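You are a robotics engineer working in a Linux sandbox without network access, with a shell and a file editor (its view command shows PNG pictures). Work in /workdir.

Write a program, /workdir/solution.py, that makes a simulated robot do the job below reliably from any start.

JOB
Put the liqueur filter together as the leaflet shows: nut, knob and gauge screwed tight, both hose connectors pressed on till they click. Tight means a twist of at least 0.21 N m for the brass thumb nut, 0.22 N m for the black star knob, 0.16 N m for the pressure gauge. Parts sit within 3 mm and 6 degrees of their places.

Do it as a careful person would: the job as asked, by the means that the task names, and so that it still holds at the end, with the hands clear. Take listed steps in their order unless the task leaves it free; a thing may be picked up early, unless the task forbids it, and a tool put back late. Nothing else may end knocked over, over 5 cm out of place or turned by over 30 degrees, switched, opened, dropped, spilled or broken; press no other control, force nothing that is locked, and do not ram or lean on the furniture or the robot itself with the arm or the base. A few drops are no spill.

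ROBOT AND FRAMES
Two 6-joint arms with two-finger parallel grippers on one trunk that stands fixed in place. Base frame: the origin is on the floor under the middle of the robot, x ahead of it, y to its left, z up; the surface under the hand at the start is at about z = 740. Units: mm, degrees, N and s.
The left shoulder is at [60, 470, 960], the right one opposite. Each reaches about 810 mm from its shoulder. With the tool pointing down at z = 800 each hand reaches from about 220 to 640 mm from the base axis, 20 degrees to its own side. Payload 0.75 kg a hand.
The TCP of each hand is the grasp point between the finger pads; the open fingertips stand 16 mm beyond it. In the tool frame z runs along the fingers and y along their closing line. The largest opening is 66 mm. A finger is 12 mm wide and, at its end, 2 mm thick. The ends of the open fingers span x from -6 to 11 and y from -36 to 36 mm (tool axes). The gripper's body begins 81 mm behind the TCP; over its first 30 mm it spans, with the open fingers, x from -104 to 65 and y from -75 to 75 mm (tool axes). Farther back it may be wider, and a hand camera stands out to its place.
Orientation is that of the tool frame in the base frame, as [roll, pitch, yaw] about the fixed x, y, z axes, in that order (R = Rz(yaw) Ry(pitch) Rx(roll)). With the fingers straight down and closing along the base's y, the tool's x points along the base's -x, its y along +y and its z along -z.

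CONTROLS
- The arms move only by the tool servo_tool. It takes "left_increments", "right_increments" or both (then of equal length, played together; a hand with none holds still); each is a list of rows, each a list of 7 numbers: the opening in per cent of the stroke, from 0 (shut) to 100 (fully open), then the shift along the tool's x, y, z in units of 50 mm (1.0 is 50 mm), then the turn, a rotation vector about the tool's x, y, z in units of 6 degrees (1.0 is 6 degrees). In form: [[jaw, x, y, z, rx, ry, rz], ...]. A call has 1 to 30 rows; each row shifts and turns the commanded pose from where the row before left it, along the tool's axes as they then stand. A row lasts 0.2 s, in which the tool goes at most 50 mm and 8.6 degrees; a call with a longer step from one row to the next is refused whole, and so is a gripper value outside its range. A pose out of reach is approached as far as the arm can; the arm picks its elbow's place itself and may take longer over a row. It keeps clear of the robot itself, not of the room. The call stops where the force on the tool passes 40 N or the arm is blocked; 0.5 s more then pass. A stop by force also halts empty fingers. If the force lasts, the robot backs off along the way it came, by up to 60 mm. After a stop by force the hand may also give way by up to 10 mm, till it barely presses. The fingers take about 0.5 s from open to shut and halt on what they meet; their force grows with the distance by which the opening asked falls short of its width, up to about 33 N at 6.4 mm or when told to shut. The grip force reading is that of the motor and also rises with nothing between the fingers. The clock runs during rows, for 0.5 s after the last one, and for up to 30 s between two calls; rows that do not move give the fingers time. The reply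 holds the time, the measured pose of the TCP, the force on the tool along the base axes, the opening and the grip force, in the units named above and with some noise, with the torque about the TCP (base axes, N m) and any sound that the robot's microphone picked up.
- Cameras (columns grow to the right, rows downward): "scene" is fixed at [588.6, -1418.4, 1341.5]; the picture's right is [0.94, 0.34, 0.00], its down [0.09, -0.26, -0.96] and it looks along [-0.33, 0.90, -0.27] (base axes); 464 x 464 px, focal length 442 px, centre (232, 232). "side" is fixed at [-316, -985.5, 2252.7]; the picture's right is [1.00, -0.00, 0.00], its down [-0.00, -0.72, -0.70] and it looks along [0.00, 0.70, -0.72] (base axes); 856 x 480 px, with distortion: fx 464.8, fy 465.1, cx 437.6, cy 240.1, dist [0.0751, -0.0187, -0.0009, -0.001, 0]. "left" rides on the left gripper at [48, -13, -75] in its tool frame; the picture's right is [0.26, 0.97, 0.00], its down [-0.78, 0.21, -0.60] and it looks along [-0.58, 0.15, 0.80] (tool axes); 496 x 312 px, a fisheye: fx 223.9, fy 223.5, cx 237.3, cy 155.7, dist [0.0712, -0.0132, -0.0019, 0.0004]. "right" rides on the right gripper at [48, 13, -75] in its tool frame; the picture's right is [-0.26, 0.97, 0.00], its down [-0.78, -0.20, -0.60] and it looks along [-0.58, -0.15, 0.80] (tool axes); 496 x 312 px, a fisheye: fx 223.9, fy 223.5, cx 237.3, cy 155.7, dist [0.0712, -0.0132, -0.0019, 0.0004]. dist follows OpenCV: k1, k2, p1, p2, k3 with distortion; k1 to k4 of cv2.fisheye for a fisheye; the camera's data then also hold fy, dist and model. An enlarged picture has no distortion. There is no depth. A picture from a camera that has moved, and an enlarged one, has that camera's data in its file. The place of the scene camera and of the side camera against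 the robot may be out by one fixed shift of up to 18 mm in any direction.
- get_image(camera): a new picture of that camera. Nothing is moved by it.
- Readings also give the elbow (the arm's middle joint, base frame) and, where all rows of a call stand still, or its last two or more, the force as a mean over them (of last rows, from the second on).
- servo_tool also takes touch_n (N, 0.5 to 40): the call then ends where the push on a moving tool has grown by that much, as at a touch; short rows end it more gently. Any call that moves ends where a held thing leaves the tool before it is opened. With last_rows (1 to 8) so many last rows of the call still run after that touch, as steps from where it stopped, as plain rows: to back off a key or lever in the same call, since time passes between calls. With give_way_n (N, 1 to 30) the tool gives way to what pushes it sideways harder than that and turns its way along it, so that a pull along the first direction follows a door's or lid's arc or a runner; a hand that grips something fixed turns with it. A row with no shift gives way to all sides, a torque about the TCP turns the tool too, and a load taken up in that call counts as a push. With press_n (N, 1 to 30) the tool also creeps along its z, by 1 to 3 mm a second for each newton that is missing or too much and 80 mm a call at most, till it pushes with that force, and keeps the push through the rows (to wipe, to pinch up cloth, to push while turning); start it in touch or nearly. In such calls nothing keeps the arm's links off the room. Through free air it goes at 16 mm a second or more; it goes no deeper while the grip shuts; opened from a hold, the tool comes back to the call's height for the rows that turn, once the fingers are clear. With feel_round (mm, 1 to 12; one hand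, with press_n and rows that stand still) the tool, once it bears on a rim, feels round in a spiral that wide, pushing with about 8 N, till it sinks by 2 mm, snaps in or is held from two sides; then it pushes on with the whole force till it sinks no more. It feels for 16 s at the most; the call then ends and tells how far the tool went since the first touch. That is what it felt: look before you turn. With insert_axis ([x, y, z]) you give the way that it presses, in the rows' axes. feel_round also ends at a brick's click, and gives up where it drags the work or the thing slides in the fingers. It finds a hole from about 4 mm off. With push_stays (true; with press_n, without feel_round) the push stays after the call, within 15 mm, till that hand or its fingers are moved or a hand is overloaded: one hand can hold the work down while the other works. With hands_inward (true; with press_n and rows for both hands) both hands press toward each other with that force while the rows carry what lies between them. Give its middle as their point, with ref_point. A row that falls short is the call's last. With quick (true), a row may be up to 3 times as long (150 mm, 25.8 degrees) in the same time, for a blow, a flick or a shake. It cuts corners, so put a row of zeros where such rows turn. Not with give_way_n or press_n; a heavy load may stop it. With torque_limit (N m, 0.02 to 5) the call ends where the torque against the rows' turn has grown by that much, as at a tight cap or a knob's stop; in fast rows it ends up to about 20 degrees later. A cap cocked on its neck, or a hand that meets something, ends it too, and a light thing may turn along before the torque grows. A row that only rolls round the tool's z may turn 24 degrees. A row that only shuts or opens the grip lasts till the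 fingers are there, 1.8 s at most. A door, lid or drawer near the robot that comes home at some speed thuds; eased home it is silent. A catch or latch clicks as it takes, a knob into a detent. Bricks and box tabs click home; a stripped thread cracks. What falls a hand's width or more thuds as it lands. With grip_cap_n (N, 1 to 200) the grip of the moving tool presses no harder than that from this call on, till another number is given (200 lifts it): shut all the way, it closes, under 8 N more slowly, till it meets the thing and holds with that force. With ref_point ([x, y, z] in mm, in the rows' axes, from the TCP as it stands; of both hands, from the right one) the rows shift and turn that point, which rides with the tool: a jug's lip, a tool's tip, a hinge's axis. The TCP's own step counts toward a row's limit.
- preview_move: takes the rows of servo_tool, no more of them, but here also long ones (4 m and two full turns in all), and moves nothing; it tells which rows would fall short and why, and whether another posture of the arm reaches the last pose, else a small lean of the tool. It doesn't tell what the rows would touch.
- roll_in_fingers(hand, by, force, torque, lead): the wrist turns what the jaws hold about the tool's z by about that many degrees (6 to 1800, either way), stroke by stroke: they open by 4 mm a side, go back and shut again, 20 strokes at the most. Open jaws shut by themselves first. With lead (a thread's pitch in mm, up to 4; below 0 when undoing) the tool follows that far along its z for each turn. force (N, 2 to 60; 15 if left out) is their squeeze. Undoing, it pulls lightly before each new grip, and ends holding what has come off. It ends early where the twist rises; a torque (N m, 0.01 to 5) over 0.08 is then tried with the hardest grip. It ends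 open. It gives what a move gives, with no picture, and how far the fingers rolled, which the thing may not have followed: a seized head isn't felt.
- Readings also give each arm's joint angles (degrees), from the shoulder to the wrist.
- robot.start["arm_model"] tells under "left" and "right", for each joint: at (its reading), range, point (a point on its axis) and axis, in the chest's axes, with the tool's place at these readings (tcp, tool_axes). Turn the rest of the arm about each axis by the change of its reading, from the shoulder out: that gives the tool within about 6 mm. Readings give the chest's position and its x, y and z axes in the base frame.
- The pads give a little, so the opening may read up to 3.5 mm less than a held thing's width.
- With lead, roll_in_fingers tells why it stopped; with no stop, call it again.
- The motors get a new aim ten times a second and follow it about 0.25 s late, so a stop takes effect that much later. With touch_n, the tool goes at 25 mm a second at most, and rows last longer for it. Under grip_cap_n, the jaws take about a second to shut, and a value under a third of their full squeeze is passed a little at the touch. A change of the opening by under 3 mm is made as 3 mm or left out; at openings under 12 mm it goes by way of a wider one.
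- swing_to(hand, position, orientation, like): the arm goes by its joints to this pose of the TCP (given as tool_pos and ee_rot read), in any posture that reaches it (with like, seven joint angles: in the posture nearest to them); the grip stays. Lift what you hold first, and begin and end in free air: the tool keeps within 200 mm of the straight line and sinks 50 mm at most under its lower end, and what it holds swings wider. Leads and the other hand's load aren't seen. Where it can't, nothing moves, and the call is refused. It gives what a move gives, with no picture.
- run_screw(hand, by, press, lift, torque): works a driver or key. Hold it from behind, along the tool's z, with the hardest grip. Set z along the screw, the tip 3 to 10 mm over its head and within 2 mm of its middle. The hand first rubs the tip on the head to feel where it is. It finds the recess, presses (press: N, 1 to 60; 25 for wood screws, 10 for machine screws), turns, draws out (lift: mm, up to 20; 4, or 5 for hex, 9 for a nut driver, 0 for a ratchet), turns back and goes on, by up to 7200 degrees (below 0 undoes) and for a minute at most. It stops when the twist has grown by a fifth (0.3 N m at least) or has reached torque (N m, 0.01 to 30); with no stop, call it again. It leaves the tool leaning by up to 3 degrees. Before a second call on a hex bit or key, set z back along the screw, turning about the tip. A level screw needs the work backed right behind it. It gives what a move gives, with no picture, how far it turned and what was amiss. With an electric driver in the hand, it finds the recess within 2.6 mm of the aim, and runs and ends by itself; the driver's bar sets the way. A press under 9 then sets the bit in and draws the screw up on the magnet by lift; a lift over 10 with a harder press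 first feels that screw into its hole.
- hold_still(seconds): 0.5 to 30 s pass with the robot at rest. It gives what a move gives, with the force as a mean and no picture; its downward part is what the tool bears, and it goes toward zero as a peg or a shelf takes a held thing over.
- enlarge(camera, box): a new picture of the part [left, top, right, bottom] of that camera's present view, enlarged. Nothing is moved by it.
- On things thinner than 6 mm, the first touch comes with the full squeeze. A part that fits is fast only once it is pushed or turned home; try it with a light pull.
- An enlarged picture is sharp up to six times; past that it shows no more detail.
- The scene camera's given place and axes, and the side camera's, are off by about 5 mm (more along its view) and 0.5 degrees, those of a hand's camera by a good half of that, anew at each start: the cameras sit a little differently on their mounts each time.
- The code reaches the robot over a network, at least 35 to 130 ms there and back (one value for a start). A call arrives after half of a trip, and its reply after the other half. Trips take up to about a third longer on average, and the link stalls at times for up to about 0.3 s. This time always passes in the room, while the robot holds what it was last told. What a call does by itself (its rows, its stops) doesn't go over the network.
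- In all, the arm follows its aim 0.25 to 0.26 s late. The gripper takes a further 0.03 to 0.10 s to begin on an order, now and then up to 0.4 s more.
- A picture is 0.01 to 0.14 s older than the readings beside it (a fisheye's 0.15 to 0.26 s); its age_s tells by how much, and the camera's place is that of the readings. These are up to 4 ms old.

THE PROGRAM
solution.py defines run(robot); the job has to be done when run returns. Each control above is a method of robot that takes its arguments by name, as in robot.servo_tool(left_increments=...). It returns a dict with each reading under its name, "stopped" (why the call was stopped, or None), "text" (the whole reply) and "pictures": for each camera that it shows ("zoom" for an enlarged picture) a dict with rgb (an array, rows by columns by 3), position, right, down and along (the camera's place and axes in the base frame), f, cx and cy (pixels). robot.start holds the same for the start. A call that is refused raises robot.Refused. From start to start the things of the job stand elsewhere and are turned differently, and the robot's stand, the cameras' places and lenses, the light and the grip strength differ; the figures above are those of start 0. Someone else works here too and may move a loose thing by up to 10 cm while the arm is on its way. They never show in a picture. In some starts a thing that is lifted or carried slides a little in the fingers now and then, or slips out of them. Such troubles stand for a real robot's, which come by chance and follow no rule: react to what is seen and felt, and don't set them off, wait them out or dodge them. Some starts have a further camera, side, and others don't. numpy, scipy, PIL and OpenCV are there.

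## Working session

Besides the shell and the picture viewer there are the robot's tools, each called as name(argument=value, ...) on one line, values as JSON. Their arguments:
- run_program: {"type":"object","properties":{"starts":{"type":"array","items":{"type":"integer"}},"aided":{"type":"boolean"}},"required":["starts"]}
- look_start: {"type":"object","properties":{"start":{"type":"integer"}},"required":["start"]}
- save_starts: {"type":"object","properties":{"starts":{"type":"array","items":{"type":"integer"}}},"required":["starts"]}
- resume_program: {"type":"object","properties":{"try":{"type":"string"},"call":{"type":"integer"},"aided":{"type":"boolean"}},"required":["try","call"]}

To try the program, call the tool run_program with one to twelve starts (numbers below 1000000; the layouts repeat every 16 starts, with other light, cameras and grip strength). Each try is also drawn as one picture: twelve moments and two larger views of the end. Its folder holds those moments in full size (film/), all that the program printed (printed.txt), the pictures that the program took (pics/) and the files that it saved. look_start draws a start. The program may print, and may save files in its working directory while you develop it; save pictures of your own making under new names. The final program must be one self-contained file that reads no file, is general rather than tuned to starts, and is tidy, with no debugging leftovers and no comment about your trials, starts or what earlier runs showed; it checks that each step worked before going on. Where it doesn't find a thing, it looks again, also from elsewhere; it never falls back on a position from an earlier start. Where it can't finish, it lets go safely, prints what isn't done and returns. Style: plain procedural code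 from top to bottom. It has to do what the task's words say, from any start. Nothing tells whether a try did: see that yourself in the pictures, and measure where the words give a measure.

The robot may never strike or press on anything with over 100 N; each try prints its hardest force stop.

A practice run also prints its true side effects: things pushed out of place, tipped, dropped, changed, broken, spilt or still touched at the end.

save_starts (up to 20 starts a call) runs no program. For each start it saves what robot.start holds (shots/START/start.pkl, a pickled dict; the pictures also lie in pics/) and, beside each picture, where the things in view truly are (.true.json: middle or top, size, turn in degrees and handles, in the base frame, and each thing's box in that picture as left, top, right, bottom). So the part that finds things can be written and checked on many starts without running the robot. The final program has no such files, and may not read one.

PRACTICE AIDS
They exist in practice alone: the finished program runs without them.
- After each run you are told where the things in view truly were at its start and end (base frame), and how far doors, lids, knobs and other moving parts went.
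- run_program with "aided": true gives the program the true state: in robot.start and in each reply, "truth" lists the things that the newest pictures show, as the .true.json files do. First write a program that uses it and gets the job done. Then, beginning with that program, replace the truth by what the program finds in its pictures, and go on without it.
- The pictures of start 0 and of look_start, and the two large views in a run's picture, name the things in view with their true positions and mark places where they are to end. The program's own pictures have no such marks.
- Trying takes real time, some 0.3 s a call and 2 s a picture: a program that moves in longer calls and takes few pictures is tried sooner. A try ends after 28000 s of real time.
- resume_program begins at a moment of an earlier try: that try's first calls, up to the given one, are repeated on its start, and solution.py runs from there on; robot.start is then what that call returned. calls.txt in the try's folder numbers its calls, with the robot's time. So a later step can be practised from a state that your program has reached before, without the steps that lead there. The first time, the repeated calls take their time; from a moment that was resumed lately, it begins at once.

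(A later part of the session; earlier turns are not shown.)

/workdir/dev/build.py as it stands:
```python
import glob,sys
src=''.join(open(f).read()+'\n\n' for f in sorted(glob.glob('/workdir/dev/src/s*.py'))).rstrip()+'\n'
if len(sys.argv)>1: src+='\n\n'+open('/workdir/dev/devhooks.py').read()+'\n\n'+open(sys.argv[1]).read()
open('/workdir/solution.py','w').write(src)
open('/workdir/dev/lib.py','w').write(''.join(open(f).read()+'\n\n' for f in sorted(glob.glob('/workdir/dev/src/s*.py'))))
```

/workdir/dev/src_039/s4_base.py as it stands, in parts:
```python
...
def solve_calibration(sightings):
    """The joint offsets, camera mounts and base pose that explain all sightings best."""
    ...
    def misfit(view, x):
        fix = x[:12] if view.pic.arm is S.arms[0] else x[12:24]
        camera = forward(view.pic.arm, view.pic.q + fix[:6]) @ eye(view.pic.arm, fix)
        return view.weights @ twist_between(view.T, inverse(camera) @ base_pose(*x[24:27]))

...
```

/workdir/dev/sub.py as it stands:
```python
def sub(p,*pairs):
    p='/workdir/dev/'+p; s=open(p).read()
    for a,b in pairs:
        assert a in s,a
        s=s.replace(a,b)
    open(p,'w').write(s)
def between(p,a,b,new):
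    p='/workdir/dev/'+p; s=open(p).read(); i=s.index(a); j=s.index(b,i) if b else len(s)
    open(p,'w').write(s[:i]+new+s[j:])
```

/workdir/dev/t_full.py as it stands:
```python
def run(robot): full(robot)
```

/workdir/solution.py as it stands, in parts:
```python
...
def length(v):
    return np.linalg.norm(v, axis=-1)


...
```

```bash
cd /workdir && cat dev/src/s7_find.py
```

```text
# ---------------------------------------------------------------- finding things

# Middle and spread of log(red / green) and log(green / blue), then the range of log(green).
COLOURS = {"sky": (-0.61, -0.47, 0.2, 0.12, 3.5, 6), "blue": (-0.6, -0.75, 0.3, 0.22, 2.5, 6), "red": (1.1, 0.05, 0.35, 0.12, 2.5, 6),
           "coral": (0.8, 0.21, 0.22, 0.1, 3, 6), "brown": (0.315, 0.35, 0.035, 0.06, 3.5, 4.9), "yellow": (0.14, 0.64, 0.06, 0.1, 4, 6),
           "brass": (0.22, 0.9, 0.12, 0.2, 3.3, 6), "white": (0.01, 0.015, 0.055, 0.07, 4.85, 6), "steel": (0.01, 0, 0.07, 0.1, 4, 6),
           "black": (0, -0.03, 0.12, 0.15, 0, 4.35), "glass": (0, 0.13, 0.06, 0.08, 3.8, 5.1),
           "board": (0.12, 0.26, 0.045, 0.07, 4.4, 6), "table": (0.23, 0.35, 0.055, 0.08, 3.8, 6)}
CELL = 4.0
GRID = np.stack(np.meshgrid(np.arange(170, 780, CELL), np.arange(-680, 680, CELL), TABLE, indexing="ij"), -1)[:, :, 0]


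def likeness(tone, colour):
    """From 0 to 1. A channel that is burnt out may truly be somewhat brighter than it shows."""
    u, v, u_spread, v_spread, dark, bright = np.float32(colour).T
    tone_u, tone_v, light, red, green, blue = np.moveaxis(tone, -1, 0)
    off_u, off_v = u - np.clip(u, tone_u - green, tone_u + red), v - np.clip(v, tone_v - blue, tone_v + green)
    lit = np.clip(1 + np.minimum(light - dark, bright - light) / 0.2, 0, 1)
    return lit * np.exp(-0.5 * ((off_u / u_spread) ** 2 + (off_v / v_spread) ** 2))


def tones(pic):
    if pic.tone is None:
        soft = cv2.GaussianBlur(pic.rgb.astype(np.float32), (0, 0), 0.9)
        r, g, b = np.log(soft / pic.arm.tint + 6).transpose(2, 0, 1)
        pic.tone = np.dstack([r - g, g - b, g, 0.12 * np.clip((soft / min(pic.arm.gain, 1) - 244) / 8, 0, 1)])
    return pic.tone


def tones_at(pic, points):
    """The colours that a picture shows at some points, and whether it shows them at all."""
    uv = pixels(pic, points)
    seen = in_sight(pic, uv)
    at = np.where(seen[..., None], uv, 0).astype(int)
    return tones(pic)[at[..., 1], at[..., 0]], seen


def even_out(arm, data):
    """Sets the gain that brings an unusually dark or bright camera to a middling brightness of the table top."""
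    tone, seen = tones_at(develop(arm, data), GRID[20:100:2, 40:300:2])
    if seen.any():
        level = float(np.exp(np.median(tone[seen, 2])))
        arm.gain = (min(max(level, 140), 180) - 6) / max(level - 6, 25)


def colour_map(pics, colours, height):
    """How much of the colours the pictures show over each cell of the table, and how well they see the cell."""
    total, weights, points = 0, 0, GRID + height * UP
    for pic in pics:
        tone, seen = tones_at(pic, points)
        weight = seen * unit(pic.T[:3, 3] - points)[..., 2] ** 5
        total, weights = total + weight * sum(likeness(tone, COLOURS[colour]) for colour in colours), weights + weight
    return np.float32(total / (weights + 0.02)), weights


def colour_fit(pics, part, poses):
    """For each pose: how far the part's colours show where they should, less how far they show beside it."""
    z, r, slant, names = zip(*part.kind.skin)
    points = np.vstack([circle(radius, level, 12) @ about_z(11 * k) for k, (level, radius) in enumerate(zip(z, r))])
    slant = np.radians(np.repeat(slant, 12))[:, None]
    normals = unit(points * [1, 1, 0]) * np.cos(slant) + UP * np.sin(slant)
    names, which = np.unique(np.repeat([name or part.colour for name in names], 12), return_inverse=True)
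    wall = slant[:, 0] == 0
    points, normals, which = (np.concatenate([a, a[wall] + b]) for a, b in ((points, 4 * normals[wall]), (normals, 0), (which, 0)))
    on = np.arange(len(points)) < len(wall)
    groups = np.float32(np.c_[(which[:, None] == np.arange(len(names))) & on[:, None], ~on])
    world, matches, weights = carry(poses, points), 0, 0
    for pic in pics:
        facing = (unit(carry(inverse(poses), pic.T[:3, 3])[:, None] - points) * normals).sum(-1)
        tone, seen = tones_at(pic, world)
        weight = seen * np.where(on, np.clip(2.5 * facing - 0.2, 0, 1), abs(facing) < 0.4)
        matches = matches + (weight * likeness(tone, np.array([COLOURS[name] for name in names])[which])) @ groups
        weights = weights + weight @ groups
    share, say = matches / (weights + 1), np.sqrt(weights[:, :-1])
    return (share[:, :-1] * say).sum(1) / (say.sum(1) + 0.2) - 0.6 * share[:, -1]


def rested(part, poses):
    """The poses, raised or lowered till the part touches the table, a board or the base."""
    points = carry(poses, np.vstack([circle(r, z, 12) for z0, z1, r in part.kind.bulk for z in (z0, z1)]))
    floor = np.full(points.shape[:-1], TABLE)
    for T, half_x, half_y, top in flat_blocks():
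        local = abs(carry(inverse(T), points))
        floor[(local[..., 0] < half_x - 2) & (local[..., 1] < half_y - 2)] = TABLE + top
    return shifted(poses, (floor - points[..., 2]).max(-1)[:, None] * UP)


def middle_of(part, T=None):
    return carry(part.T if T is None else T, [0, 0, part.kind.bulk[-1][1] / 2])


def best_views(pics, part, T, count):
    points = carry(T, surface(part.kind.bulk))
    worth = [in_sight(pic, pixels(pic, points)).mean() ** 2 * unit(pic.T[:3, 3] - points.mean(0))[2] ** 3 for pic in pics]
    return [pics[k] for k in np.argsort(worth)[::-1][:count] if worth[k] > max(0.03, 0.2 * max(worth))]


def off_the_edge(point):
    """The heading that leads away from the nearest edge of a board or of the base."""
    edges = [(abs(outside(*over)), bearing(T[:3, k] * np.sign(local[k])))
             for T, *half, _ in flat_blocks() for local in [carry(inverse(T), point)]
             for over in [abs(local[:2]) - half] for k in [over.argmax()]]
    return min(edges)[1]


def poses_at(pics, part, seed, anchor):
    """For each way of resting, the pose near a seed that suits the colours in the pictures best."""
    draw, edge = np.random.default_rng(0), off_the_edge(seed)
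    ways = [(0, 0, 0, 0), (7, 20, edge, 0.1), (20, 35, edge, 0.1), (7, 35, 0, 1)] + [(180, 180, 0, 0)] * (not part.kind.two_sided)
    ways += [(90, 90, way, 0.3) for way in range(0, 360, 30)] * (part.kind is BELL) + [(84, 96, 0, 1), (84, 96, 180, 1)]
    low, high, heading, freedom = np.array(ways, float).T[:, :, None]
    best, each = np.c_[np.tile(seed[:2], (len(ways), 1)), heading, (low + high) / 2], np.arange(len(ways))
    for spread, count in (((4, 4, 60, 8), 50), ((4, 4, 25, 6), 30), ((3, 3, 12, 5), 25), ((2, 2, 8, 4), 25), ((1, 1, 4, 3), 25)):
        x, y, way, tilt = (draw.normal(0, spread, (count, 4)) * (np.arange(count) > 0)[:, None]).T
        trials = np.stack([best[:, :1] + x, best[:, 1:2] + y, best[:, 2:3] + freedom * way, np.clip(best[:, 3:] + tilt, low, high)], -1)
        R = (about_z(trials[..., 2]) @ about_y(trials[..., 3])).reshape(-1, 3, 3)
        poses = rested(part, pose(R, trials[..., :3].reshape(-1, 3) - anchor * R[..., 2]))
        scores = (colour_fit(pics, part, poses) * steadiness(part, poses)).reshape(len(ways), -1)
        best, poses = trials[each, scores.argmax(1)], poses[count * each + scores.argmax(1)]
    return poses[scores.max(1) > max(0.12, 0.55 * scores.max())]


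def levelled(part, poses):
    """The nearest poses in which the part stands or lies flat."""
    R = about_z(bearing(poses[:, :3, 2])) @ about_y(90 * np.round(tilt_of(poses) / 90))
    return rested(part, pose(R, middle_of(part, poses)) @ upright(-part.kind.bulk[-1][1] / 2 * UP))


def steadiness(part, poses):
    """Less than one for poses from which a part would drop flat."""
    above = middle_of(part, rested(part, poses))[:, 2] - middle_of(part, levelled(part, poses))[:, 2]
    on_edge = part.kind.two_sided * (abs(tilt_of(poses) - 90) < 45)
    return np.interp(above, [1.5, 4], [1, 0.65]) * (1 - 0.4 * on_edge)


def end_for_end(part, T):
    """The part turned over, with its widest section left where it is."""
    z0, z1, _ = max(part.kind.bulk, key=lambda section: section[2])
    return T @ pose(about_y(180), [0, 0, z0 + z1])


def fit_part(pics, part, T, spans, doubt):
    """Fits a part to edges; its merit also takes in the colours."""
    spins = (0, 20, 40) if part.kind is KNOB else (0,)
    seen = max((fit(pics, part.kind.shape, T @ pose(about_z(spin), 0), spans, doubt) for spin in spins), key=lambda seen: seen.score)
    seen.colour = float(colour_fit(pics, part, seen.T[None])[0])
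    seen.edges = seen.score * min(1, seen.count / (0.9 * len(part.kind.shape.points) + 20))
    seen.merit = seen.edges * np.sqrt(max(seen.colour, 0))
    return seen


def polish(pics, part, seen, doubt, tries=16):
    """Shakes a fit out of a match with the wrong one of two close edges."""
    draw = np.random.default_rng(0)
    for _ in range(tries):
        jolt = draw.normal(0, np.minimum(doubt, [2, 2, 2, 1.3, 1.3, 1.3]))
        start = shifted(turned(seen.T, from_rotvec(jolt[:3]), middle_of(part, seen.T)), jolt[3:])
        rival = fit_part(pics, part, start, (1.5, 1, 0.7, 0.7), doubt)
        seen = rival if rival.score > seen.score + 0.02 else seen
    return seen


def best_rest(pics, part, starts):
    """The best fit from several starting poses and from others close to the most promising of them."""
    def attempt(T):
        T = end_for_end(part, T) if part.kind.two_sided and T[2, 2] < 0 else T
        level = abs(T[2, 2]) > 0.9999 or abs(T[2, 2]) < 0.0001
        seen = fit_part(pics, part, T, (4, 3, 2, 1.5), (*[0.5 if level else 4] * 2, 8, 5, 5, 2 if len(pics) > 1 else 0.15 if level else 0.4))
        seen.start, seen.merit = T, seen.merit * steadiness(part, seen.T[None])[0]
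        return seen

    draw, height = np.random.default_rng(0), part.kind.bulk[-1][1]
    fits = [max((attempt(T @ upright(along * UP)) for along in ((0, -5, 5) if abs(T[2, 2]) < 0.5 else (0,))), key=lambda seen: seen.merit)
            for T in starts]
    fits = sorted(fits, key=lambda seen: -seen.merit)[:4]
    for k, seen in enumerate(fits):
        for n in range(9 if 0.08 < fits[0].merit < 2.5 * seen.merit else 0):
            T, centre = fits[k].T, middle_of(part, fits[k].T)
            if abs(seen.start[2, 2]) > 0.9999:
                T = turned(T, swing(T[:3, 2], seen.start[:3, 2]), centre)
            elif abs(T[2, 2]) > 0.5:
                T = turned(T, from_rotvec(draw.normal(0, 8, 3)), centre)
            elif n % 3 == 0:
                T = end_for_end(part, T)
            else:
                T = turned(T, about_z(draw.normal(0, 4)), centre) @ upright(draw.normal(0, 0.06 * height) * UP)
            T = shifted(T, draw.normal(0, 2.5 if n else 0, 3))[None]
            T = (levelled if part.kind is BELL and n % 4 < 3 else rested)(part, T)[0]
            fits[k] = max(fits[k], attempt(T), key=lambda seen: seen.merit)
            if fits[k].score > 0.6:
                break
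    return max(fits, key=lambda seen: seen.merit)


def search(pics, part, near=None, seeds=4):
    """The places on the table where the pictures show such a part, the best first."""
    found, far = [], CELL * length(np.indices((41, 41)).T - 20.0)
    wood, weights = colour_map(pics, ["table", "board"], 4)
    shown = np.float32(weights > 0.02)
    for colour, height, radius, anchor in part.kind.signs:
        share, _ = colour_map(pics, [colour or part.colour], height)
        inside, beside = far < radius + 1, (far > radius + 4) & (far < radius + 16)
        ring = np.float32((far > radius + 12) & (far < radius + 45))
        on_table = np.clip((cv2.filter2D(shown * (wood > 0.2), -1, ring) + 20) / (cv2.filter2D(shown, -1, ring) + 30) / 0.6, 0, 1)
        on_table *= np.where(GRID[..., 0] > S.back - 14, 0.6, 1)
        response = cv2.filter2D(share, -1, inside / inside.sum() - beside / beside.sum()) * on_table
        if near is not None:
            response *= length(GRID[..., :2] - near[:2]) < 150
        for _ in range(seeds):
            cell = np.unravel_index(response.argmax(), response.shape)
            if response[cell] < 0.08:
                break
            response *= length(GRID - GRID[cell]) > radius + 12
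            views = best_views(pics, part, upright(GRID[cell] + (height - anchor) * UP), 3)
            starts = poses_at(views, part, GRID[cell], anchor) if views else []
            if len(starts):
                seen = best_rest(views, part, starts)
                if part.kind is BELL and seen.merit > 0.05:
                    seen = polish(views, part, seen, (0.5, 0.5, 3, 3, 3, 2 if len(views) > 1 else 0.2))
                seen.merit *= on_table[cell] * min(1, seen.score / 0.42) ** 2
                found.append(seen)
    return sorted(found, key=lambda seen: -seen.merit)


def cover(pics, points):
    """Blots a known thing out of the pictures."""
    for pic in pics:
        local = carry(inverse(pic.T), points)
        if local[:, 2].min() > 10:
            hull = cv2.convexHull(np.clip(project(pic, local), -3000, 3000).astype(np.int32))
            pic.covered = cv2.fillConvexPoly(pic.covered.astype(np.uint8), hull, 1) > 0


def cover_part(pics, part, T):
    for section in part.kind.bulk:
        cover(pics, carry(T, surface([section])))


def cover_known(pics, without=None):
    cover(pics, carry(S.base, surface([(PLATE, ROD_TOP, 6)])))
    cover(pics, carry(S.base, circle(23, BOSS, 16)))
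    for x, y in NIPPLE.values():
        cover(pics, carry(S.base, circle(16, PLATE, 16) + [x, y, 0]))
    for part in S.parts:
        if part is not without and part.T is not None:
            cover_part(pics, part, part.T)


def find_boards(pics):
    """The two boards, by their paler wood and then by their edges."""
    S.boards = []
    pale = colour_map(pics, ["board"], BOARD)[0] - colour_map(pics, ["table"], BOARD)[0]
    for (half_x, half_y), pegs in BOARDS:
        best, offsets = None, CELL * (np.indices((91, 91)).transpose(1, 2, 0) - 45.0)
        for yaw in range(-88, 90, 4):
            local = abs(offsets @ about_z(yaw)[:2, :2])
            kernel = (local[..., 0] < half_x) & (local[..., 1] < half_y)
            response = cv2.filter2D(pale, -1, kernel / kernel.sum(), borderType=cv2.BORDER_CONSTANT)
            if best is None or response.max() > best[0]:
                best = response.max(), pose(about_z(yaw), GRID.reshape(-1, 3)[response.argmax()])
        if best[0] > 0.15:
            corners = [(x * half_x, y * half_y, BOARD) for x, y in ((-1, -1), (1, -1), (1, 1), (-1, 1))]
            shape = shape_of(lines=[(corners[k - 1], corners[k]) for k in range(4)])
            views = sorted(pics, key=lambda pic: length(pic.T[:3, 3] - best[1][:3, 3]))[:8]
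            T = fit(views, shape, best[1], (8, 6, 4, 3, 2), (0.01, 0.01, 4, 8, 8, 0.01)).T
            S.boards.append(Bag(T=T, half=(half_x, half_y), pegs=pegs))
            local = abs(carry(inverse(T), GRID))
            pale[(local[..., 0] < half_x) & (local[..., 1] < half_y)] = -1


def map_table(pics, least):
    """Where the table is bare, and how far back the leaflet and other things of at least that many cells across begin."""
    wood, weights = colour_map(pics, ["table", "board"], 2)
    S.bare = cv2.medianBlur(np.uint8((wood > 0.3) | (weights < 0.02) & (GRID[..., 0] > 330)), 5) > 0
    clutter = cv2.morphologyEx(np.uint8(~S.bare), cv2.MORPH_OPEN, np.ones((least, least), np.uint8))
    clutter[(GRID[..., 0] < 540) | (abs(GRID[..., 1]) > 620)] = 0
    clutter[-8:] = 1
    _, labels = cv2.connectedComponents(clutter)
    near_edge = S.bare[GRID[:, 0, 0] < 400].mean(0) > 0.2
    back, y = np.where(near_edge, GRID[(labels == labels[-1, 0]).argmax(0), 0, 0], 750), GRID[0, :, 1]
    S.back = (back + abs(y[:, None] - y)).min(1)


def adopt(part, found):
    """Takes the best find that isn't another known part for the part."""
    for seen in found:
        centre = middle_of(part, seen.T)
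        if seen.merit > 0.18 and all(length(middle_of(known) - centre) > 18 for known in S.parts if known.T is not None):
            part.T = rested(part, seen.T[None])[0]
            return True
    return False


def spot_parts(pics):
    """Looks for all parts whose places aren't known."""
    cover_known(pics)
    for kind in (BELL, PLUG, RING, KNOB, NUT, DISC, GAUGE):
        for colour in COLOURS:
            missing = [part for part in S.parts if part.kind is kind and part.colour == colour and part.T is None]
            found = search(pics, missing[0], seeds=len(missing) + 3) if missing else []
            for part in missing:
                if adopt(part, found):
                    cover_part(pics, part, part.T)


def overlook():
    """Enlarged pictures of the whole table, from both hands."""
    pics = []
    for arm in S.arms[::-1]:
        take_turn(arm)
        for T in lookouts(arm):
            travel(arm, T)
            pics += [develop(arm, S.robot.enlarge(camera=arm.name, box=[u, 0, u + 200, 200])["pictures"]["zoom"]) for u in (40, 236)]
    return pics


def survey(pics):
    find_boards(pics)
    map_table(pics, 17)
    spot_parts(pics)
    cover(pics, carry(S.base, [[x, y, z] for x in (-92, 92) for y in (-60, 60) for z in (0, PLATE)]))
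    map_table(pics, 5)
```

```bash
cd /workdir && sed -n 60,196p dev/src/s4_base.py; grep -n "miss\b" dev/src/*.py dev/devhooks.py dev/t_full.py
```

```text
def solve_calibration(sightings):
    """The joint offsets, camera mounts and base pose that explain all sightings best."""
    usual = np.r_[np.zeros(6), S.arms[0].seat, np.zeros(9), S.arms[1].seat, np.zeros(6)]
    doubt = np.array([v for arm in S.arms for v in [1.5, 1.0, 1.5, 3.0, 2.5, 3.0] + [arm.seat_doubt] * 3 + [0.3] * 3] + [1e4] * 3)
    x = np.r_[S.arms[0].fix, S.arms[1].fix, S.base[:2, 3], bearing(S.base[:, 0])]

    def misfit(view, x):
        fix = x[:12] if view.pic.arm is S.arms[0] else x[12:24]
        camera = forward(view.pic.arm, view.pic.q + fix[:6]) @ eye(view.pic.arm, fix)
        return view.weights @ twist_between(view.T, inverse(camera) @ base_pose(*x[24:27]))

    for _ in range(5):
        info, pull = np.diag(1 / doubt ** 2), (usual - x) / doubt ** 2
        for view in sightings:
            miss, J = misfit(view, x), np.zeros((6, 27))
            for k in [*(range(12) if view.pic.arm is S.arms[0] else range(12, 24)), 24, 25, 26]:
                J[:, k] = (misfit(view, x + 0.01 * np.eye(27)[k]) - miss) / 0.01
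            weight = 1 / (1 + miss @ miss / 25)
            info, pull = info + weight * J.T @ J, pull - weight * J.T @ miss
        x = x + np.linalg.solve(info, pull)
    S.arms[0].fix, S.arms[1].fix, S.base = x[:12], x[12:24], base_pose(*x[24:27])
    for view in sightings:
        view.miss = length(misfit(view, x))
        renew(view.pic)


def clear_view(arm, poses, points, view=None):
    """The share of the points that the hand camera would see past what covers its view, the open fingers at least."""
    return in_sight(view or arm.open_view, project(arm.lens, carry(inverse(poses @ eye(arm)), points))).mean(-1)


def viewpoints(arm, marks, far, share=1.0):
    """Reachable poses in free air, about that far from the marks, from which the hand camera sees them."""
    middle, draw, count = marks.mean(0), np.random.default_rng(0).uniform, 6000
    R = pointing(bearing(middle - arm.shoulder) + draw(-70, 70, count), draw(-12, 45, count)) @ about_z(draw(-130, 130, count))
    poses = pose(R, middle - (R @ draw([[-0.35], [-0.15], [0.7]], [[0.15], [0.15], [1.3]], (count, 3, 1)))[..., 0] * far)
    joints = joints_for(arm, poses)
    poses = poses[(slack(joints) > 8) & (abs(joints[:, 3]) < 70) & (clear_view(arm, poses, marks) >= share)][:400]
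    return poses[clearance(arm, surroundings(), poses, STROKE, STROKE) > 28] if len(poses) else poses


def look_down_on(marks, far, arms, shun=()):
    """Brings one of the hand cameras steeply over the marks, well away from the shunned points of view."""
    best = None
    for arm in arms:
        poses = viewpoints(arm, marks, far)
        if len(poses):
            cameras, joints = (poses @ eye(arm))[:, :3, 3], joints_for(arm, poses)
            cost = 12 * (1 - unit(cameras - marks.mean(0))[:, 2]) + strain(joints) + abs(joints - arm.q).max(1) / 120
            for point in shun:
                cost += 5 * np.maximum(0, 1 - length(cameras - point) / (0.7 * far))
            if best is None or cost.min() < best[0]:
                best = cost.min(), arm, poses[cost.argmin()]
    if best is None:
        return None
    take_turn(best[1])
    travel(best[1], best[2])
    if best[1].jaw < STROKE:
        set_jaw(best[1], STROKE)
    return best[1]


def find_base(around_here):
    """Looks for the base at one place after another."""
    for x, y in around_here:
        marks = np.array([[x + dx, y + dy, TABLE + PLATE] for dx in (-105, 0, 105) for dy in (-105, 0, 105)])
        for arm in sorted(S.arms, key=lambda arm: -y * arm.side):
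            seen = look_down_on(marks, 270, [arm]) and spot_base(photo(arm))
            if seen:
                return move_base(seen.T)
    raise Trouble("the base was not found")


def calibration_views(arm, count):
    """Widely differing poses from which the hand camera sees the whole base."""
    marks = carry(S.base, [[x, y, PLATE] for x in (-85, 0, 85) for y in (-52, -28, 52)] + [[0, 0, ROD_TOP]])
    poses = viewpoints(arm, marks, 185, 0.85)
    poses = poses[clear_view(arm, poses, marks[1::6]) == 1] if len(poses) else poses
    if len(poses) < count:
        raise Trouble("the base can't be seen from within reach")
    joints = joints_for(arm, poses) * [1.5, 1, 0.7, 1, 1, 0.4]
    chosen = [int(np.argmin(length(joints - joints.mean(0))))]
    while len(chosen) < count:
        chosen.append(int(length(joints[:, None] - joints[chosen]).min(1).argmax()))
    return [poses[k] for k in sorted(chosen, key=lambda k: joints[k, 5])]


def seat_camera(arm, pics):
    """Finds how the camera sits on the hand from the outline of the open fingertips."""
    lines = [((x0, side * y0, 16), (x1, side * y1, z1)) for side in (1, -1)
             for x0, y0, x1, y1, z1 in ((-1.6, 33, 8.0, 33, 16), (-1.6, 33, -4.3, 33, 2), (8.0, 35.7, 10.9, 41.6, 2))]
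    for pic in pics:
        pic.T, pic.covered = arm.mount, np.zeros_like(pic.covered)
        pic.soft = np.repeat(2 * np.clip(cv2.GaussianBlur(pic.rgb.max(2).astype(np.float32), (0, 0), 0.8), 45, 125)[..., None], 3, 2)
    fits = [fit(pics, shape_of(lines=lines), upright([x, y, 0]), (5, 4, 3, 2, 1.5, 1, 0.7), (0.01, 0.01, 0.01, 6, 6, 6), anchor=np.eye(4))
            for x in (-5, 0, 5) for y in (-3, 3)]
    best = max(fits, key=lambda seen: seen.score)
    if best.score > 0.5:
        arm.seat, arm.seat_doubt = -best.T[:3, 3], 0.5


def calibrate():
    """Learns where the hands and their cameras truly are by looking at the base from many sides."""
    sightings, greys = [], []
    for arm in S.arms:
        take_turn(arm)
        tips = []
        for k, T in enumerate(calibration_views(arm, 8)):
            travel(arm, T, rest=3)
            seen = spot_base(photo(arm))
            if k % 3 == 0:
                tips.append(closeup(arm, carry(tool(arm), [[2, y, z] for y in (-44, 44) for z in (0, 16)])))
            if seen is None:
                continue
            greys += [(arm, colour) for colour in seen.grey if 60 < colour.max() < 235]
            close = closeup(arm, carry(seen.T, [[x, y, PLATE] for x in (-90, 90) for y in (-58, 58)] + [[0, 0, ROD_TOP]]))
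            seen = fit([close], base_shape(False), seen.T, (3, 2, 1, 1), (3, 3, 3, 8, 8, 8))
            if seen.score > 0.4:
                sightings.append(sighting(close, seen))
        if sum(view.pic.arm is arm for view in sightings) < 4:
            raise Trouble("the base could not be seen well enough")
        seat_camera(arm, tips)
        grey = np.median([colour / colour.mean() for who, colour in greys if who is arm] + [np.ones(3)], axis=0)
        arm.tint = (grey / STEEL).astype(np.float32)
    for spans in ((3, 2, 1.5, 1), (1.5, 1, 0.7)):
        solve_calibration(sightings)
        sightings = [sighting(view.pic, fit([view.pic], base_shape(True), S.base, spans, (0.7, 0.7, 0.7, 3, 3, 3)))
                     for view in sightings]
    solve_calibration(sightings)
    return sightings


def lookouts(arm):
    """Poses from which a hand camera overlooks its half of the table."""
    return [pose(pointing(0, 6), [x, y * arm.side, 975]) for x, y in ((300, 120), (470, 130), (390, 250), (475, 370), (300, 370))]
dev/src/s2_motion.py:90:        miss = np.cross(np.cross(axis, target - here), axis)
dev/src/s2_motion.py:91:        if length(miss) < within:
dev/src/s2_motion.py:94:        step, aim = np.linalg.solve(J.T @ J + 0.2 * np.eye(2), J.T @ miss), backward(arm, arm.aim)
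dev/src/s2_motion.py:104:    def miss():
dev/src/s2_motion.py:108:        return abs(miss() @ axis) > along or length(np.cross(miss(), axis)) > 3.0 or gap(goal, tool(arm))[1] > 1.8
dev/src/s2_motion.py:116:            nearly = length(miss()) < 5
dev/src/s3_vision.py:212:                miss = ((edge - uv[3]) * normals).sum(1)
dev/src/s3_vision.py:216:                weight = trust / (1 + (miss / soft) ** 2) / (2.5 * soft) ** 2
dev/src/s3_vision.py:217:                info, pull = info + J.T @ (J * weight[:, None]), pull + J.T @ (weight * miss)
dev/src/s3_vision.py:218:                good.append(trust * np.exp(-(miss / (1.5 * soft)) ** 2))
dev/src/s4_base.py:76:            miss, J = misfit(view, x), np.zeros((6, 27))
dev/src/s4_base.py:78:                J[:, k] = (misfit(view, x + 0.01 * np.eye(27)[k]) - miss) / 0.01
dev/src/s4_base.py:79:            weight = 1 / (1 + miss @ miss / 25)
dev/src/s4_base.py:80:            info, pull = info + weight * J.T @ J, pull - weight * J.T @ miss
dev/src/s4_base.py:84:        view.miss = length(misfit(view, x))
dev/src/s9_fit.py:296:        miss = (foot - carry(tool(arm), barb)) * [1, 1, 0]
dev/src/s9_fit.py:297:        if length(miss) > 2 and length(arm.force[:2]) < 12 and arm.width > grip.width / 2:
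dev/src/s9_fit.py:298:            creep(arm, miss)
```

```bash
cd /workdir && cat dev/src/s9_fit.py
```

```text
# ---------------------------------------------------------------- putting a part in its place

def thread_on(arm, site, top, mouth=0.0):
    """Gets the held part's hole over a pin, which it meets at that height: by feel, if it doesn't slip on at once."""
    line_up(arm, site, top + 3.5, mouth)
    if creep(arm, (top - 10 - height(arm, site)) * UP, 1.3, touch_n=7):
        creep(arm, -7 * UP, 1.3)
    for _ in range(2):
        if height(arm, site) > top - 3.5 and arm.force[2] < 4:
            steer(arm, carry(arm.G, mouth * UP), carry(site.base, arm.held.place), 1.0, tries=2)
            creep(arm, -4 * UP, 1.3)
    if height(arm, site) > top - 3.5 and astray(arm, site, mouth) < 4:
        feel_for_hole(arm)
    return height(arm, site) < top - 2.5 and astray(arm, site, mouth) < (4.5 if arm.held.kind in (KNOB, GAUGE, PLUG) else 12)


def slide_down(arm, site, to):
    """Lowers the held part along its pin to a height, or till it bears on something. Tells how far short it stays."""
    lower(arm, site.at(to), 9)
    return height(arm, site) - to


def slide_past(arm, site, top, to):
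    """Lowers the held part to a height, past an edge that may hold it up."""
    return slide_down(arm, site, to) < 15 or thread_on(arm, site, top) and slide_down(arm, site, to) < 15


def put_on(arm, site):
    """Brings the held part down on its pin. Tells whether it went on."""
    kind, seat = arm.held.kind, arm.held.place[2]
    if kind is RING:
        glide(arm, site.at(seat + site.drop + 14), 15)
        line_up(arm, site, seat + site.drop + 4)
        creep(arm, (seat + site.drop - 5 - height(arm, site)) * UP, 1.0, touch_n=7)
        return True
    if kind in (DISC, NUT):
        line_up(arm, site, ROD_TOP + 4, within=1.2)
        return (slide_past(arm, site, ROD_TOP, SHOULDER + 12) and thread_on(arm, site, SHOULDER)
                and slide_down(arm, site, seat + site.drop) < 12)
    if kind is BELL:
        slide_down(arm, site, BOSS + 95)
        line_up(arm, site, BOSS + 86, within=1.0)
        return (slide_past(arm, site, BOSS + 70, ROD_TOP - 84) and thread_on(arm, site, ROD_TOP - 96, 96)
                and slide_down(arm, site, seat - 2) < 7)
    return thread_on(arm, site, ROD_TOP if kind is KNOB else PLATE + 12)


def note_fitted(part, z=None):
    """Keeps track of what is on the base: a part at that height of its pin, or off it."""
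    part.fitted, part.at = z is not None, np.array([*part.place[:2], z or 0.0])
    S.stack = 10.0 * sum(known.fitted and known.kind is DISC for known in S.parts)
    S.bell_on = any(known.fitted and known.kind is BELL for known in S.parts)
    move_base(S.base)


def set_on(grip):
    """Puts the held part on its pin and lets go. Tells whether that could be done with this grip."""
    arm, part = grip.arm, grip.arm.held
    for _ in range(3):
        site = hover(arm, grip)
        if site is None:
            return False
        went_on, z = put_on(arm, site), height(arm, site)
        if went_on:
            note_fitted(part, z if part.kind in (NUT, KNOB, GAUGE, PLUG) else part.place[2])
            let_go(arm, max(40, part.hover - z))
            return True
        rise(arm, part.hover - z, 12)
    return False


def deliver(part):
    """Brings a part from the table to its pin, by way of another grip if need be."""
    for _ in range(5):
        plan = take(part)
        if plan.stop is None and set_on(plan.grip):
            return
        part.shunned += [(plan.grip.arm.name, plan.grip.lean)] * (plan.stop is None)
        put_down(plan.grip.arm, plan.stop)
    raise Trouble("it would not go on")


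def see_on_pin(arm, part, heights):
    """A part's pose on the base, looked for at several heights of its pin, and askew."""
    starts = [S.base @ upright([*part.place[:2], z]) for z in heights]
    starts += [starts[0] @ pose(about_z(way), 0) @ pose(about_y(tilt), [out, 0, up])
               for tilt, out, up in ASKEW.get(part.kind.name, [(2.5, 1, 2)]) for way in np.arange(0, 360, min(45, 240 / tilt))]
    pic = closeup(arm, np.vstack([body(part, T) for T in starts]), 10)
    doubt, alike = (3, 3, 8, 1.5, 1.5, 3), part.kind.two_sided
    seen = max((fit_part([pic], part, T, (3, 2, 1.5, 1, 0.7), doubt) for T in starts), key=lambda seen: seen.merit if alike else seen.edges)
    if not alike:
        seen = polish([pic], part, seen, doubt)
    likely = seen.merit > 0.08 if alike else seen.edges > (0.34 if part.kind is PLUG else 0.2)
    return seen.T if likely and seen.score > 0.36 else None


def sightings_of(part, above=0.0):
    """A part's pose against its place, as seen from one side after another."""
    arm, seat, cameras = S.busy, part.place[2], []
    marks = body(part, S.base @ upright(part.place))
    for k in range(3):
        if k or length(tool(arm)[:3, 3] - marks.mean(0)) > 170 or clear_view(arm, tool(arm), marks, photo(arm)) < 0.7:
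            arm = look_down_on(marks, 120, S.arms, cameras) or arm
        cameras.append((tool(arm) @ eye(arm))[:3, 3])
        sight_base(arm)
        T = see_on_pin(arm, part, np.arange(seat, seat + above + 5, 4))
        if T is not None:
            yield inverse(S.base @ upright(part.place)) @ T


def sighting_of(part, above=0.0):
    return next(sightings_of(part, above), None)


def sits_right(part):
    return any(length(off[:2, 3]) < 3 and -4 < off[2, 3] < 3.5 and angle(off[:3, 2], UP) < 5 for off in sightings_of(part))


def nudge(ring, side, far):
    """Pushes the ring against the boss from that far out on one side, the shut fingers sliding on the plate."""
    room, tips = surroundings(ring), np.array([[x, y, 16] for x in (-3.5, 7.5) for y in (-2.5, 2.5)])
    corners = pose(pointing(np.repeat(HEADINGS, 7), np.tile([-50, -35, -20, 0, 20, 35, 50], len(HEADINGS))), 0)
    reach = carry(corners, tips)
    middle = reach.mean(1)
    poses = shifted(corners, S.base[:3, 3] - middle + side * (29 - ((reach - middle[:, None]) @ side).min(1))[:, None])
    poses[:, 2, 3] = S.base[2, 3] + ring.place[2] + 2 - reach[..., 2].min(1)
    best = cheapest([Bag(arm=arm, width=2, cost=0) for arm in S.arms], lambda grip: best_way(
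        grip, room, poses, lambda poses: [poses] + [shifted(poses, far * side + up * UP) for up in (0, 20, 45)], [(0, 3, 0)]))
    if best is None:
        raise Trouble("no way was found to push it into its seat")
    arm, start = best.grip.arm, shifted(best.ways[0].T, far * side)
    take_turn(arm)
    arm.jaw = 0.0
    travel(arm, shifted(start, 45 * UP))
    glide(arm, start, 8)
    settle(arm, start, 1.5, axis=UP)
    weigh(arm, 5)
    glide(arm, shifted(start, -(far + 6) * side), 2, free=False, touch_n=12)
    weigh(arm, 0)
    glide(arm, shifted(start, 45 * UP), 12)


def seat_ring(ring):
    """Pushes the ring over while it hangs on the boss."""
    for _ in range(4):
        off = sighting_of(ring)
        if off is None:
            break
        low_side = off[:3, 3] + 25 * off[:3, 2]
        if length(low_side[:2]) < 2.4 and off[2, 3] < 2.5:
            return
        nudge(ring, S.base[:3, :3] @ unit(low_side * [1, 1, 0]), 9 + length(off[:2, 3]))
    raise Trouble("it doesn't go into its seat")


# ---------------------------------------------------------------- screwing and pressing

def way_in(grip, room, poses, onward=0 * UP):
    """The best of the poses to come to along the fingers, from as far back as the arm gets, and to go onward from."""
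    for far in (LOOK, LOOK / 2):
        way = best_way(grip, room, poses, lambda poses: [backed(poses, back) for back in (0, 12, 25, far)] + [shifted(poses, onward)],
                       ((16 + 1.2 * length(onward), 3, 0), (LET_GO + length(onward), 2, 2)))
        if way:
            way.far, way.cost = far, way.cost + (far < LOOK)
            return way
    return None


def plan_turning(part):
    """The grip with which a part on its thread is best turned, the run of headings and the way in.

    An arm that is nearly stretched out is unsteady."""
    room, T, best = surroundings(part), S.base @ upright(part.place), None
    for least, elbow, extra in ((4.5, 33, 0), (1.5, 33, 4), (4.5, 0, 5), (1.5, 0, 9)):
        for lean in (0, 8, -8, 16, -16, 24, -24, 34, -34, 45, -45, 55, -55):
            for arm in S.arms:
                cost = extra + abs(lean) / 6 + 2 * bool(lean)
                if best is None or best.cost > cost:
                    grip = grip_at(arm, *part.kind.regrip, lean, ahead=abs(lean) / 20)
                    first, last = turning_arc(arm, room, T, grip.G, grip.width, least, elbow)
                    way = last - first > 20 and way_in(grip, room, around(T, grip.G, np.arange(first, last + 1, 3)))
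                    if way and (best is None or best.cost > cost + 250 / (last - first - 12)):
                        best = Bag(grip=grip, first=first, last=last, way=way, cost=cost + 250 / (last - first - 12))
    if best is None:
        raise Trouble("no way was found to turn it")
    return best


def reach_round(part, grip, way, z=None):
    """Brings the open fingers round a part on its pin, as if it were at that height, and notes the seat they are set for."""
    arm, seat, before = grip.arm, part.place[2], S.base
    take_turn(arm)
    arm.jaw = way.opening
    travel(arm, backed(way.T, way.far), rest=3)
    sight_base(arm)
    goal = S.base @ inverse(before) @ way.T
    if gap(goal, way.T)[0] > 8:
        raise Trouble("the base has moved")
    glide(arm, backed(goal, 28), rest=3)
    T = see_on_pin(arm, part, (seat, seat + 4, seat + 8))
    if T is None:
        raise Trouble("it isn't on its pin")
    held_at = carry(T, grip.z * UP)
    grip.seat = pose(S.base[:3, :3], [*held_at[:2], T[2, 3] if z is None else S.base[2, 3] + z])
    goal = nearest_turn(grip.seat, grip.G, goal)
    if abs(carry(inverse(tool(arm)), held_at)[1]) > 3:
        glide(arm, backed(goal, 28), 7)
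    glide(arm, goal, 7)
    centre(grip)


def centre(grip):
    if not settle(grip.arm, nearest_turn(grip.seat, grip.G, tool(grip.arm)), 1.0):
        raise Trouble("the fingers don't get round it")


def heading_of(grip):
    """How the hand stands round the part's seat."""
    return bearing((inverse(grip.seat) @ tool(grip.arm) @ grip.G)[:3, 0])


def turn(grip, degrees, pace, **options):
    """Turns the hand clockwise, as seen from above, about the axis of the part between its fingers."""
    arm, steps = grip.arm, np.linspace(0, degrees, int(abs(degrees) / pace) + 2)[1:]
    if grip.lean == 0:
        return send(arm, [arm.aim @ pose(about_z(step), 0) for step in steps], **options)
    return follow(arm, joints_for(arm, around(grip.seat, grip.G, heading_of(grip) - steps)), rest=0, free=False, **options)


def twist(grip):
    """The clockwise twist on the part between the fingers, with the joints' friction in it."""
    arm = grip.arm
    lever, axis = arm.read[:3, :3] @ grip.G[:3, 3], arm.read[:3, :3] @ grip.G[:3, 2]
    return (arm.torque - np.cross(lever, arm.force) / 1000) @ axis


def tighten(grip, run, need, idle):
    """Turns on in small steps, that far at most. Tells whether the twist, less the idle one, rose well over what is needed."""
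    twists = []
    weigh(grip.arm, 4)
    for _ in range(int(min(run, 45) / 2.5)):
        if turn(grip, 2.5, 3) or length(grip.arm.force) > 20:
            return False
        check_grip(grip)
        twists.append(twist(grip) - idle)
        if len(twists) > 1 and min(twists[-2:]) > 1.3 * need + 0.02:
            return True
    return len(twists) > 8 and np.median(twists[-5:]) > 1.15 * need


def check_grip(grip):
    drift = carry(inverse(grip.seat) @ tool(grip.arm) @ grip.G, grip.z * UP)
    if not holding(grip) or length(drift[:2]) > 8:
        raise Trouble("it isn't between the fingers")


def screw(part):
    """Turns a part down its thread, stroke by stroke, till it is tight under two separate grips."""
    def run_left():
        return span / 2 + wrap(heading_of(grip) - plan.first - span / 2)

    plan = plan_turning(part)
    grip, arm, span = plan.grip, plan.grip.arm, plan.last - plan.first
    reach_round(part, grip, plan.way, part.place[2])
    set_jaw(arm, grip.width + LET_GO)
    idles, total, snug, firm = [0.08], 0.0, False, 0
    while firm < 2 and total < 3300:
        stopped = turn(grip, run_left() - min(span, 70 if snug else 360), 8 if grip.lean else 22)
        if stopped and "out of reach" not in stopped:
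            raise Trouble("the hand was stopped on its way round it")
        centre(grip)
        set_jaw(arm, 0, 3)
        check_grip(grip)
        weigh(arm, 4)
        run = run_left()
        if snug or turn(grip, run, 6 if grip.lean else 12, torque_limit=0.1):
            tight = tighten(grip, run_left() + 4, part.kind.tight, np.median(idles))
            snug, firm = tight or not snug or twist(grip) > np.median(idles) + 0.08, tight * (firm + 1)
        else:
            idles.append(np.clip(twist(grip), 0.04, 0.14))
        total += max(run - run_left(), 20)
        weigh(arm, 0)
        set_jaw(arm, grip.width + LET_GO)
    leave(arm)
    if firm < 2:
        raise Trouble("it did not get tight")


def set_upright(grip, foot):
    """Draws a connector's barb over its nipple with a light grip, then grips it hard. Gives the barb's place in the hand."""
    arm = grip.arm
    set_jaw(arm, 0, 5, squeeze=8)
    barb = carry(inverse(tool(arm)) @ grip.seat, grip.z * UP) * [1, 0, 1]
    weigh(arm, 4)
    for _ in range(4):
        miss = (foot - carry(tool(arm), barb)) * [1, 1, 0]
        if length(miss) > 2 and length(arm.force[:2]) < 12 and arm.width > grip.width / 2:
            creep(arm, miss)
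    steer(arm, barb, foot, 0.7, tries=3)
    grip.seat[:2, 3] = foot[:2]
    set_jaw(arm, 0)
    check_grip(grip)
    return barb


def press_home(part):
    """Takes a connector by its barb and pushes straight down, harder and harder, till it clicks."""
    off = sighting_of(part, 8)
    if off is None:
        raise Trouble("it isn't on its pin")
    room, askew = surroundings(part), S.base[:3, :2] @ carry(off, PLUG.regrip[0] * UP)[:2]
    options = [grip_at(arm, *PLUG.regrip, lean) for lean in (0, 10, -10, 20, -20, 30, -30, 45) for arm in S.arms]
    best = cheapest(options, lambda grip: way_in(grip, room, around(shifted(part.T, askew), grip.G), -askew))
    if best is None:
        raise Trouble("no way was found to press it on")
    grip, arm = best.grip, best.grip.arm
    reach_round(part, grip, best.ways[0])
    clicks, foot = S.clicks, carry(S.base, part.place)
    barb = set_upright(grip, foot)
    for push in (6, 10, 14, 18, 22, 25, 28, 31, 33, 34, 34):
        if S.clicks > clicks or bear(arm, push):
            break
    relax(arm)
    steer(arm, barb, foot, 1.0, tries=2)
    set_jaw(arm, grip.width + LET_GO)
    leave(arm)
    if S.clicks == part.clicks:
        raise Trouble("it did not click")


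# ---------------------------------------------------------------- the job

def free_hands():
    """Puts down whatever is held and gets the working hand clear."""
    arm = S.busy
    if arm and arm.held:
        lift_clear(arm, 20)
        put_down(arm)
    elif arm:
        relax(arm)
        if arm.jaw == 0:
            set_jaw(arm, arm.width + LET_GO)
        leave(arm)


def take_stock(part):
    """After a trouble: finds out anew where the base is, and whether the part is on its pin."""
    x, y = S.base[:2, 3]
    find_base([(x, y)] + BASE_PLACES)
    if part.fitted or part.T is None and part.near is not None and length(part.near[:2] - carry(S.base, part.place)[:2]) < 45:
        loose = part.kind not in (DISC, BELL)
        note_fitted(part, part.place[2] + 4 * loose)
        on_pin = sighting_of(part, 8) is not None if loose else sits_right(part)
        if not on_pin:
            part.T, part.near = None, carry(S.base, part.place)
            note_fitted(part)


def fit_in(part):
    if not part.fitted:
        part.clicks = S.clicks
        deliver(part)
    if part.kind is RING:
        seat_ring(part)
    elif part.kind is PLUG:
        press_home(part)
    elif part.kind in (NUT, KNOB, GAUGE):
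        screw(part)
    note_fitted(part, part.place[2])
    if not sits_right(part):
        raise Trouble("it doesn't sit in its place")


def persist(step, mend, *things):
    """Tries a step several times over, and sets things straight between the tries."""
    for tries_left in range(7, -1, -1):
        try:
            if tries_left < 7:
                free_hands()
                mend(*things)
            return step(*things)
        except (Trouble, S.robot.Refused):
            if not tries_left:
                raise


def get_ready():
    find_base(BASE_PLACES)
    calibrate()
    survey(overlook())
    for part in S.parts:
        if part.T is None and part.kind is BELL:
            find_again(part, None)


def stand_clear():
    free_hands()
    for arm in S.arms:
        park(arm)


def run(robot):
    begin(robot)
    to_do = list(S.parts)
    try:
        persist(get_ready, lambda: None)
        while to_do:
            persist(fit_in, take_stock, to_do[0])
            to_do.pop(0)
    except (Trouble, robot.Refused) as trouble:
        print("Not done: %s (%s)." % (", ".join(part.name for part in to_do), trouble))
    try:
        persist(stand_clear, lambda: None)
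    except (Trouble, robot.Refused) as trouble:
        print("The hands are not clear (%s)." % trouble)
```

```bash
cd /workdir && python3 - <<'E'
import sys
sys.path.insert(0,'/workdir/dev')
import os
os.chdir('/workdir/dev')
from sub import sub
sub('src/s4_base.py',("        view.miss = length(misfit(view, x))\n",""),("    solve_calibration(sightings)\n    return sightings\n","    solve_calibration(sightings)\n"))
E
cp -r dev/src dev/src_042; python3 dev/build.py && python3 -m py_compile solution.py && wc solution.py && grep -n "print(\|open(\|truth\|import " solution.py; python3 - <<'E'
import ast,builtins,symtable
src=open('/workdir/solution.py').read()
t=symtable.symtable(src,'s','exec')
glob={s.get_name() for s in t.get_symbols() if s.is_assigned() or s.is_imported() or s.is_namespace()}
used=set()
def walk(t):
    for s in t.get_symbols():
        if s.is_referenced() and (s.is_global() or t.get_type()=='module'):
            used.add(s.get_name())
            if s.get_name() not in glob and not hasattr(builtins,s.get_name()): print('undefined',s.get_name(),t.get_name())
        if t.get_type()=='function' and s.is_local() and not s.is_referenced() and not s.is_parameter() and s.get_name()!='_' and not any(s.get_name() in [x.get_name() for x in c.get_symbols()] for c in t.get_children()):
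            print('unused local',s.get_name(),t.get_name())
    for c in t.get_children(): walk(c)
walk(t)
print('unused globals',glob-used)
E
```

```text
  2224  14617 104901 solution.py
2:from types import SimpleNamespace as Bag
4:import cv2
5:import numpy as np
6:from scipy.spatial.transform import Rotation
2220:        print("Not done: %s (%s)." % (", ".join(part.name for part in to_do), trouble))
2224:        print("The hands are not clear (%s)." % trouble)
unused local way creep
unused local side finger_hulls
unused local x find_base
unused local lines seat_camera
unused local spans calibrate
unused local lobes knob_shape
unused local points best_views
unused local corners find_boards
unused local kind spot_parts
unused local colour spot_parts
unused local centre look_in_hand
unused globals {'run'}
```

```bash
cd /workdir && python3 --version && grep -n -A12 "^def creep" solution.py && grep -n "centre" dev/src/s8_carry.py
```

```text
Python 3.13.15
362:def creep(arm, by, pace=1.5, **options):
363-    """A short, plain shift of the aim, which disturbs the hand's line least."""
364-    way, count = as_read(arm, unit(by)) * length(by), int(length(by) / pace) + 1
365-    return send(arm, [shifted(arm.aim, way * (k + 1) / count) for k in range(count)], **options)
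366-
367-
368-def give(arm, force, torque=(0, 0, 0)):
369-    """By how much the joints give under a load on the hand."""
370-    J = np.array([twist_between(arm.read, forward(arm, arm.q + 0.01 * joint)) / 0.01 for joint in np.eye(6)])
371-    return J @ np.r_[torque, np.degrees(force) / 1000] / STIFFNESS
372-
373-
374-def weigh(arm, down):
96:    pic.T, centre = eye(arm), np.array([2.0, 0, 12])
97:    starts = [shifted(turned(arm.G, about_y(tip), centre), [x, 0, z]) for tip, x, z in
```

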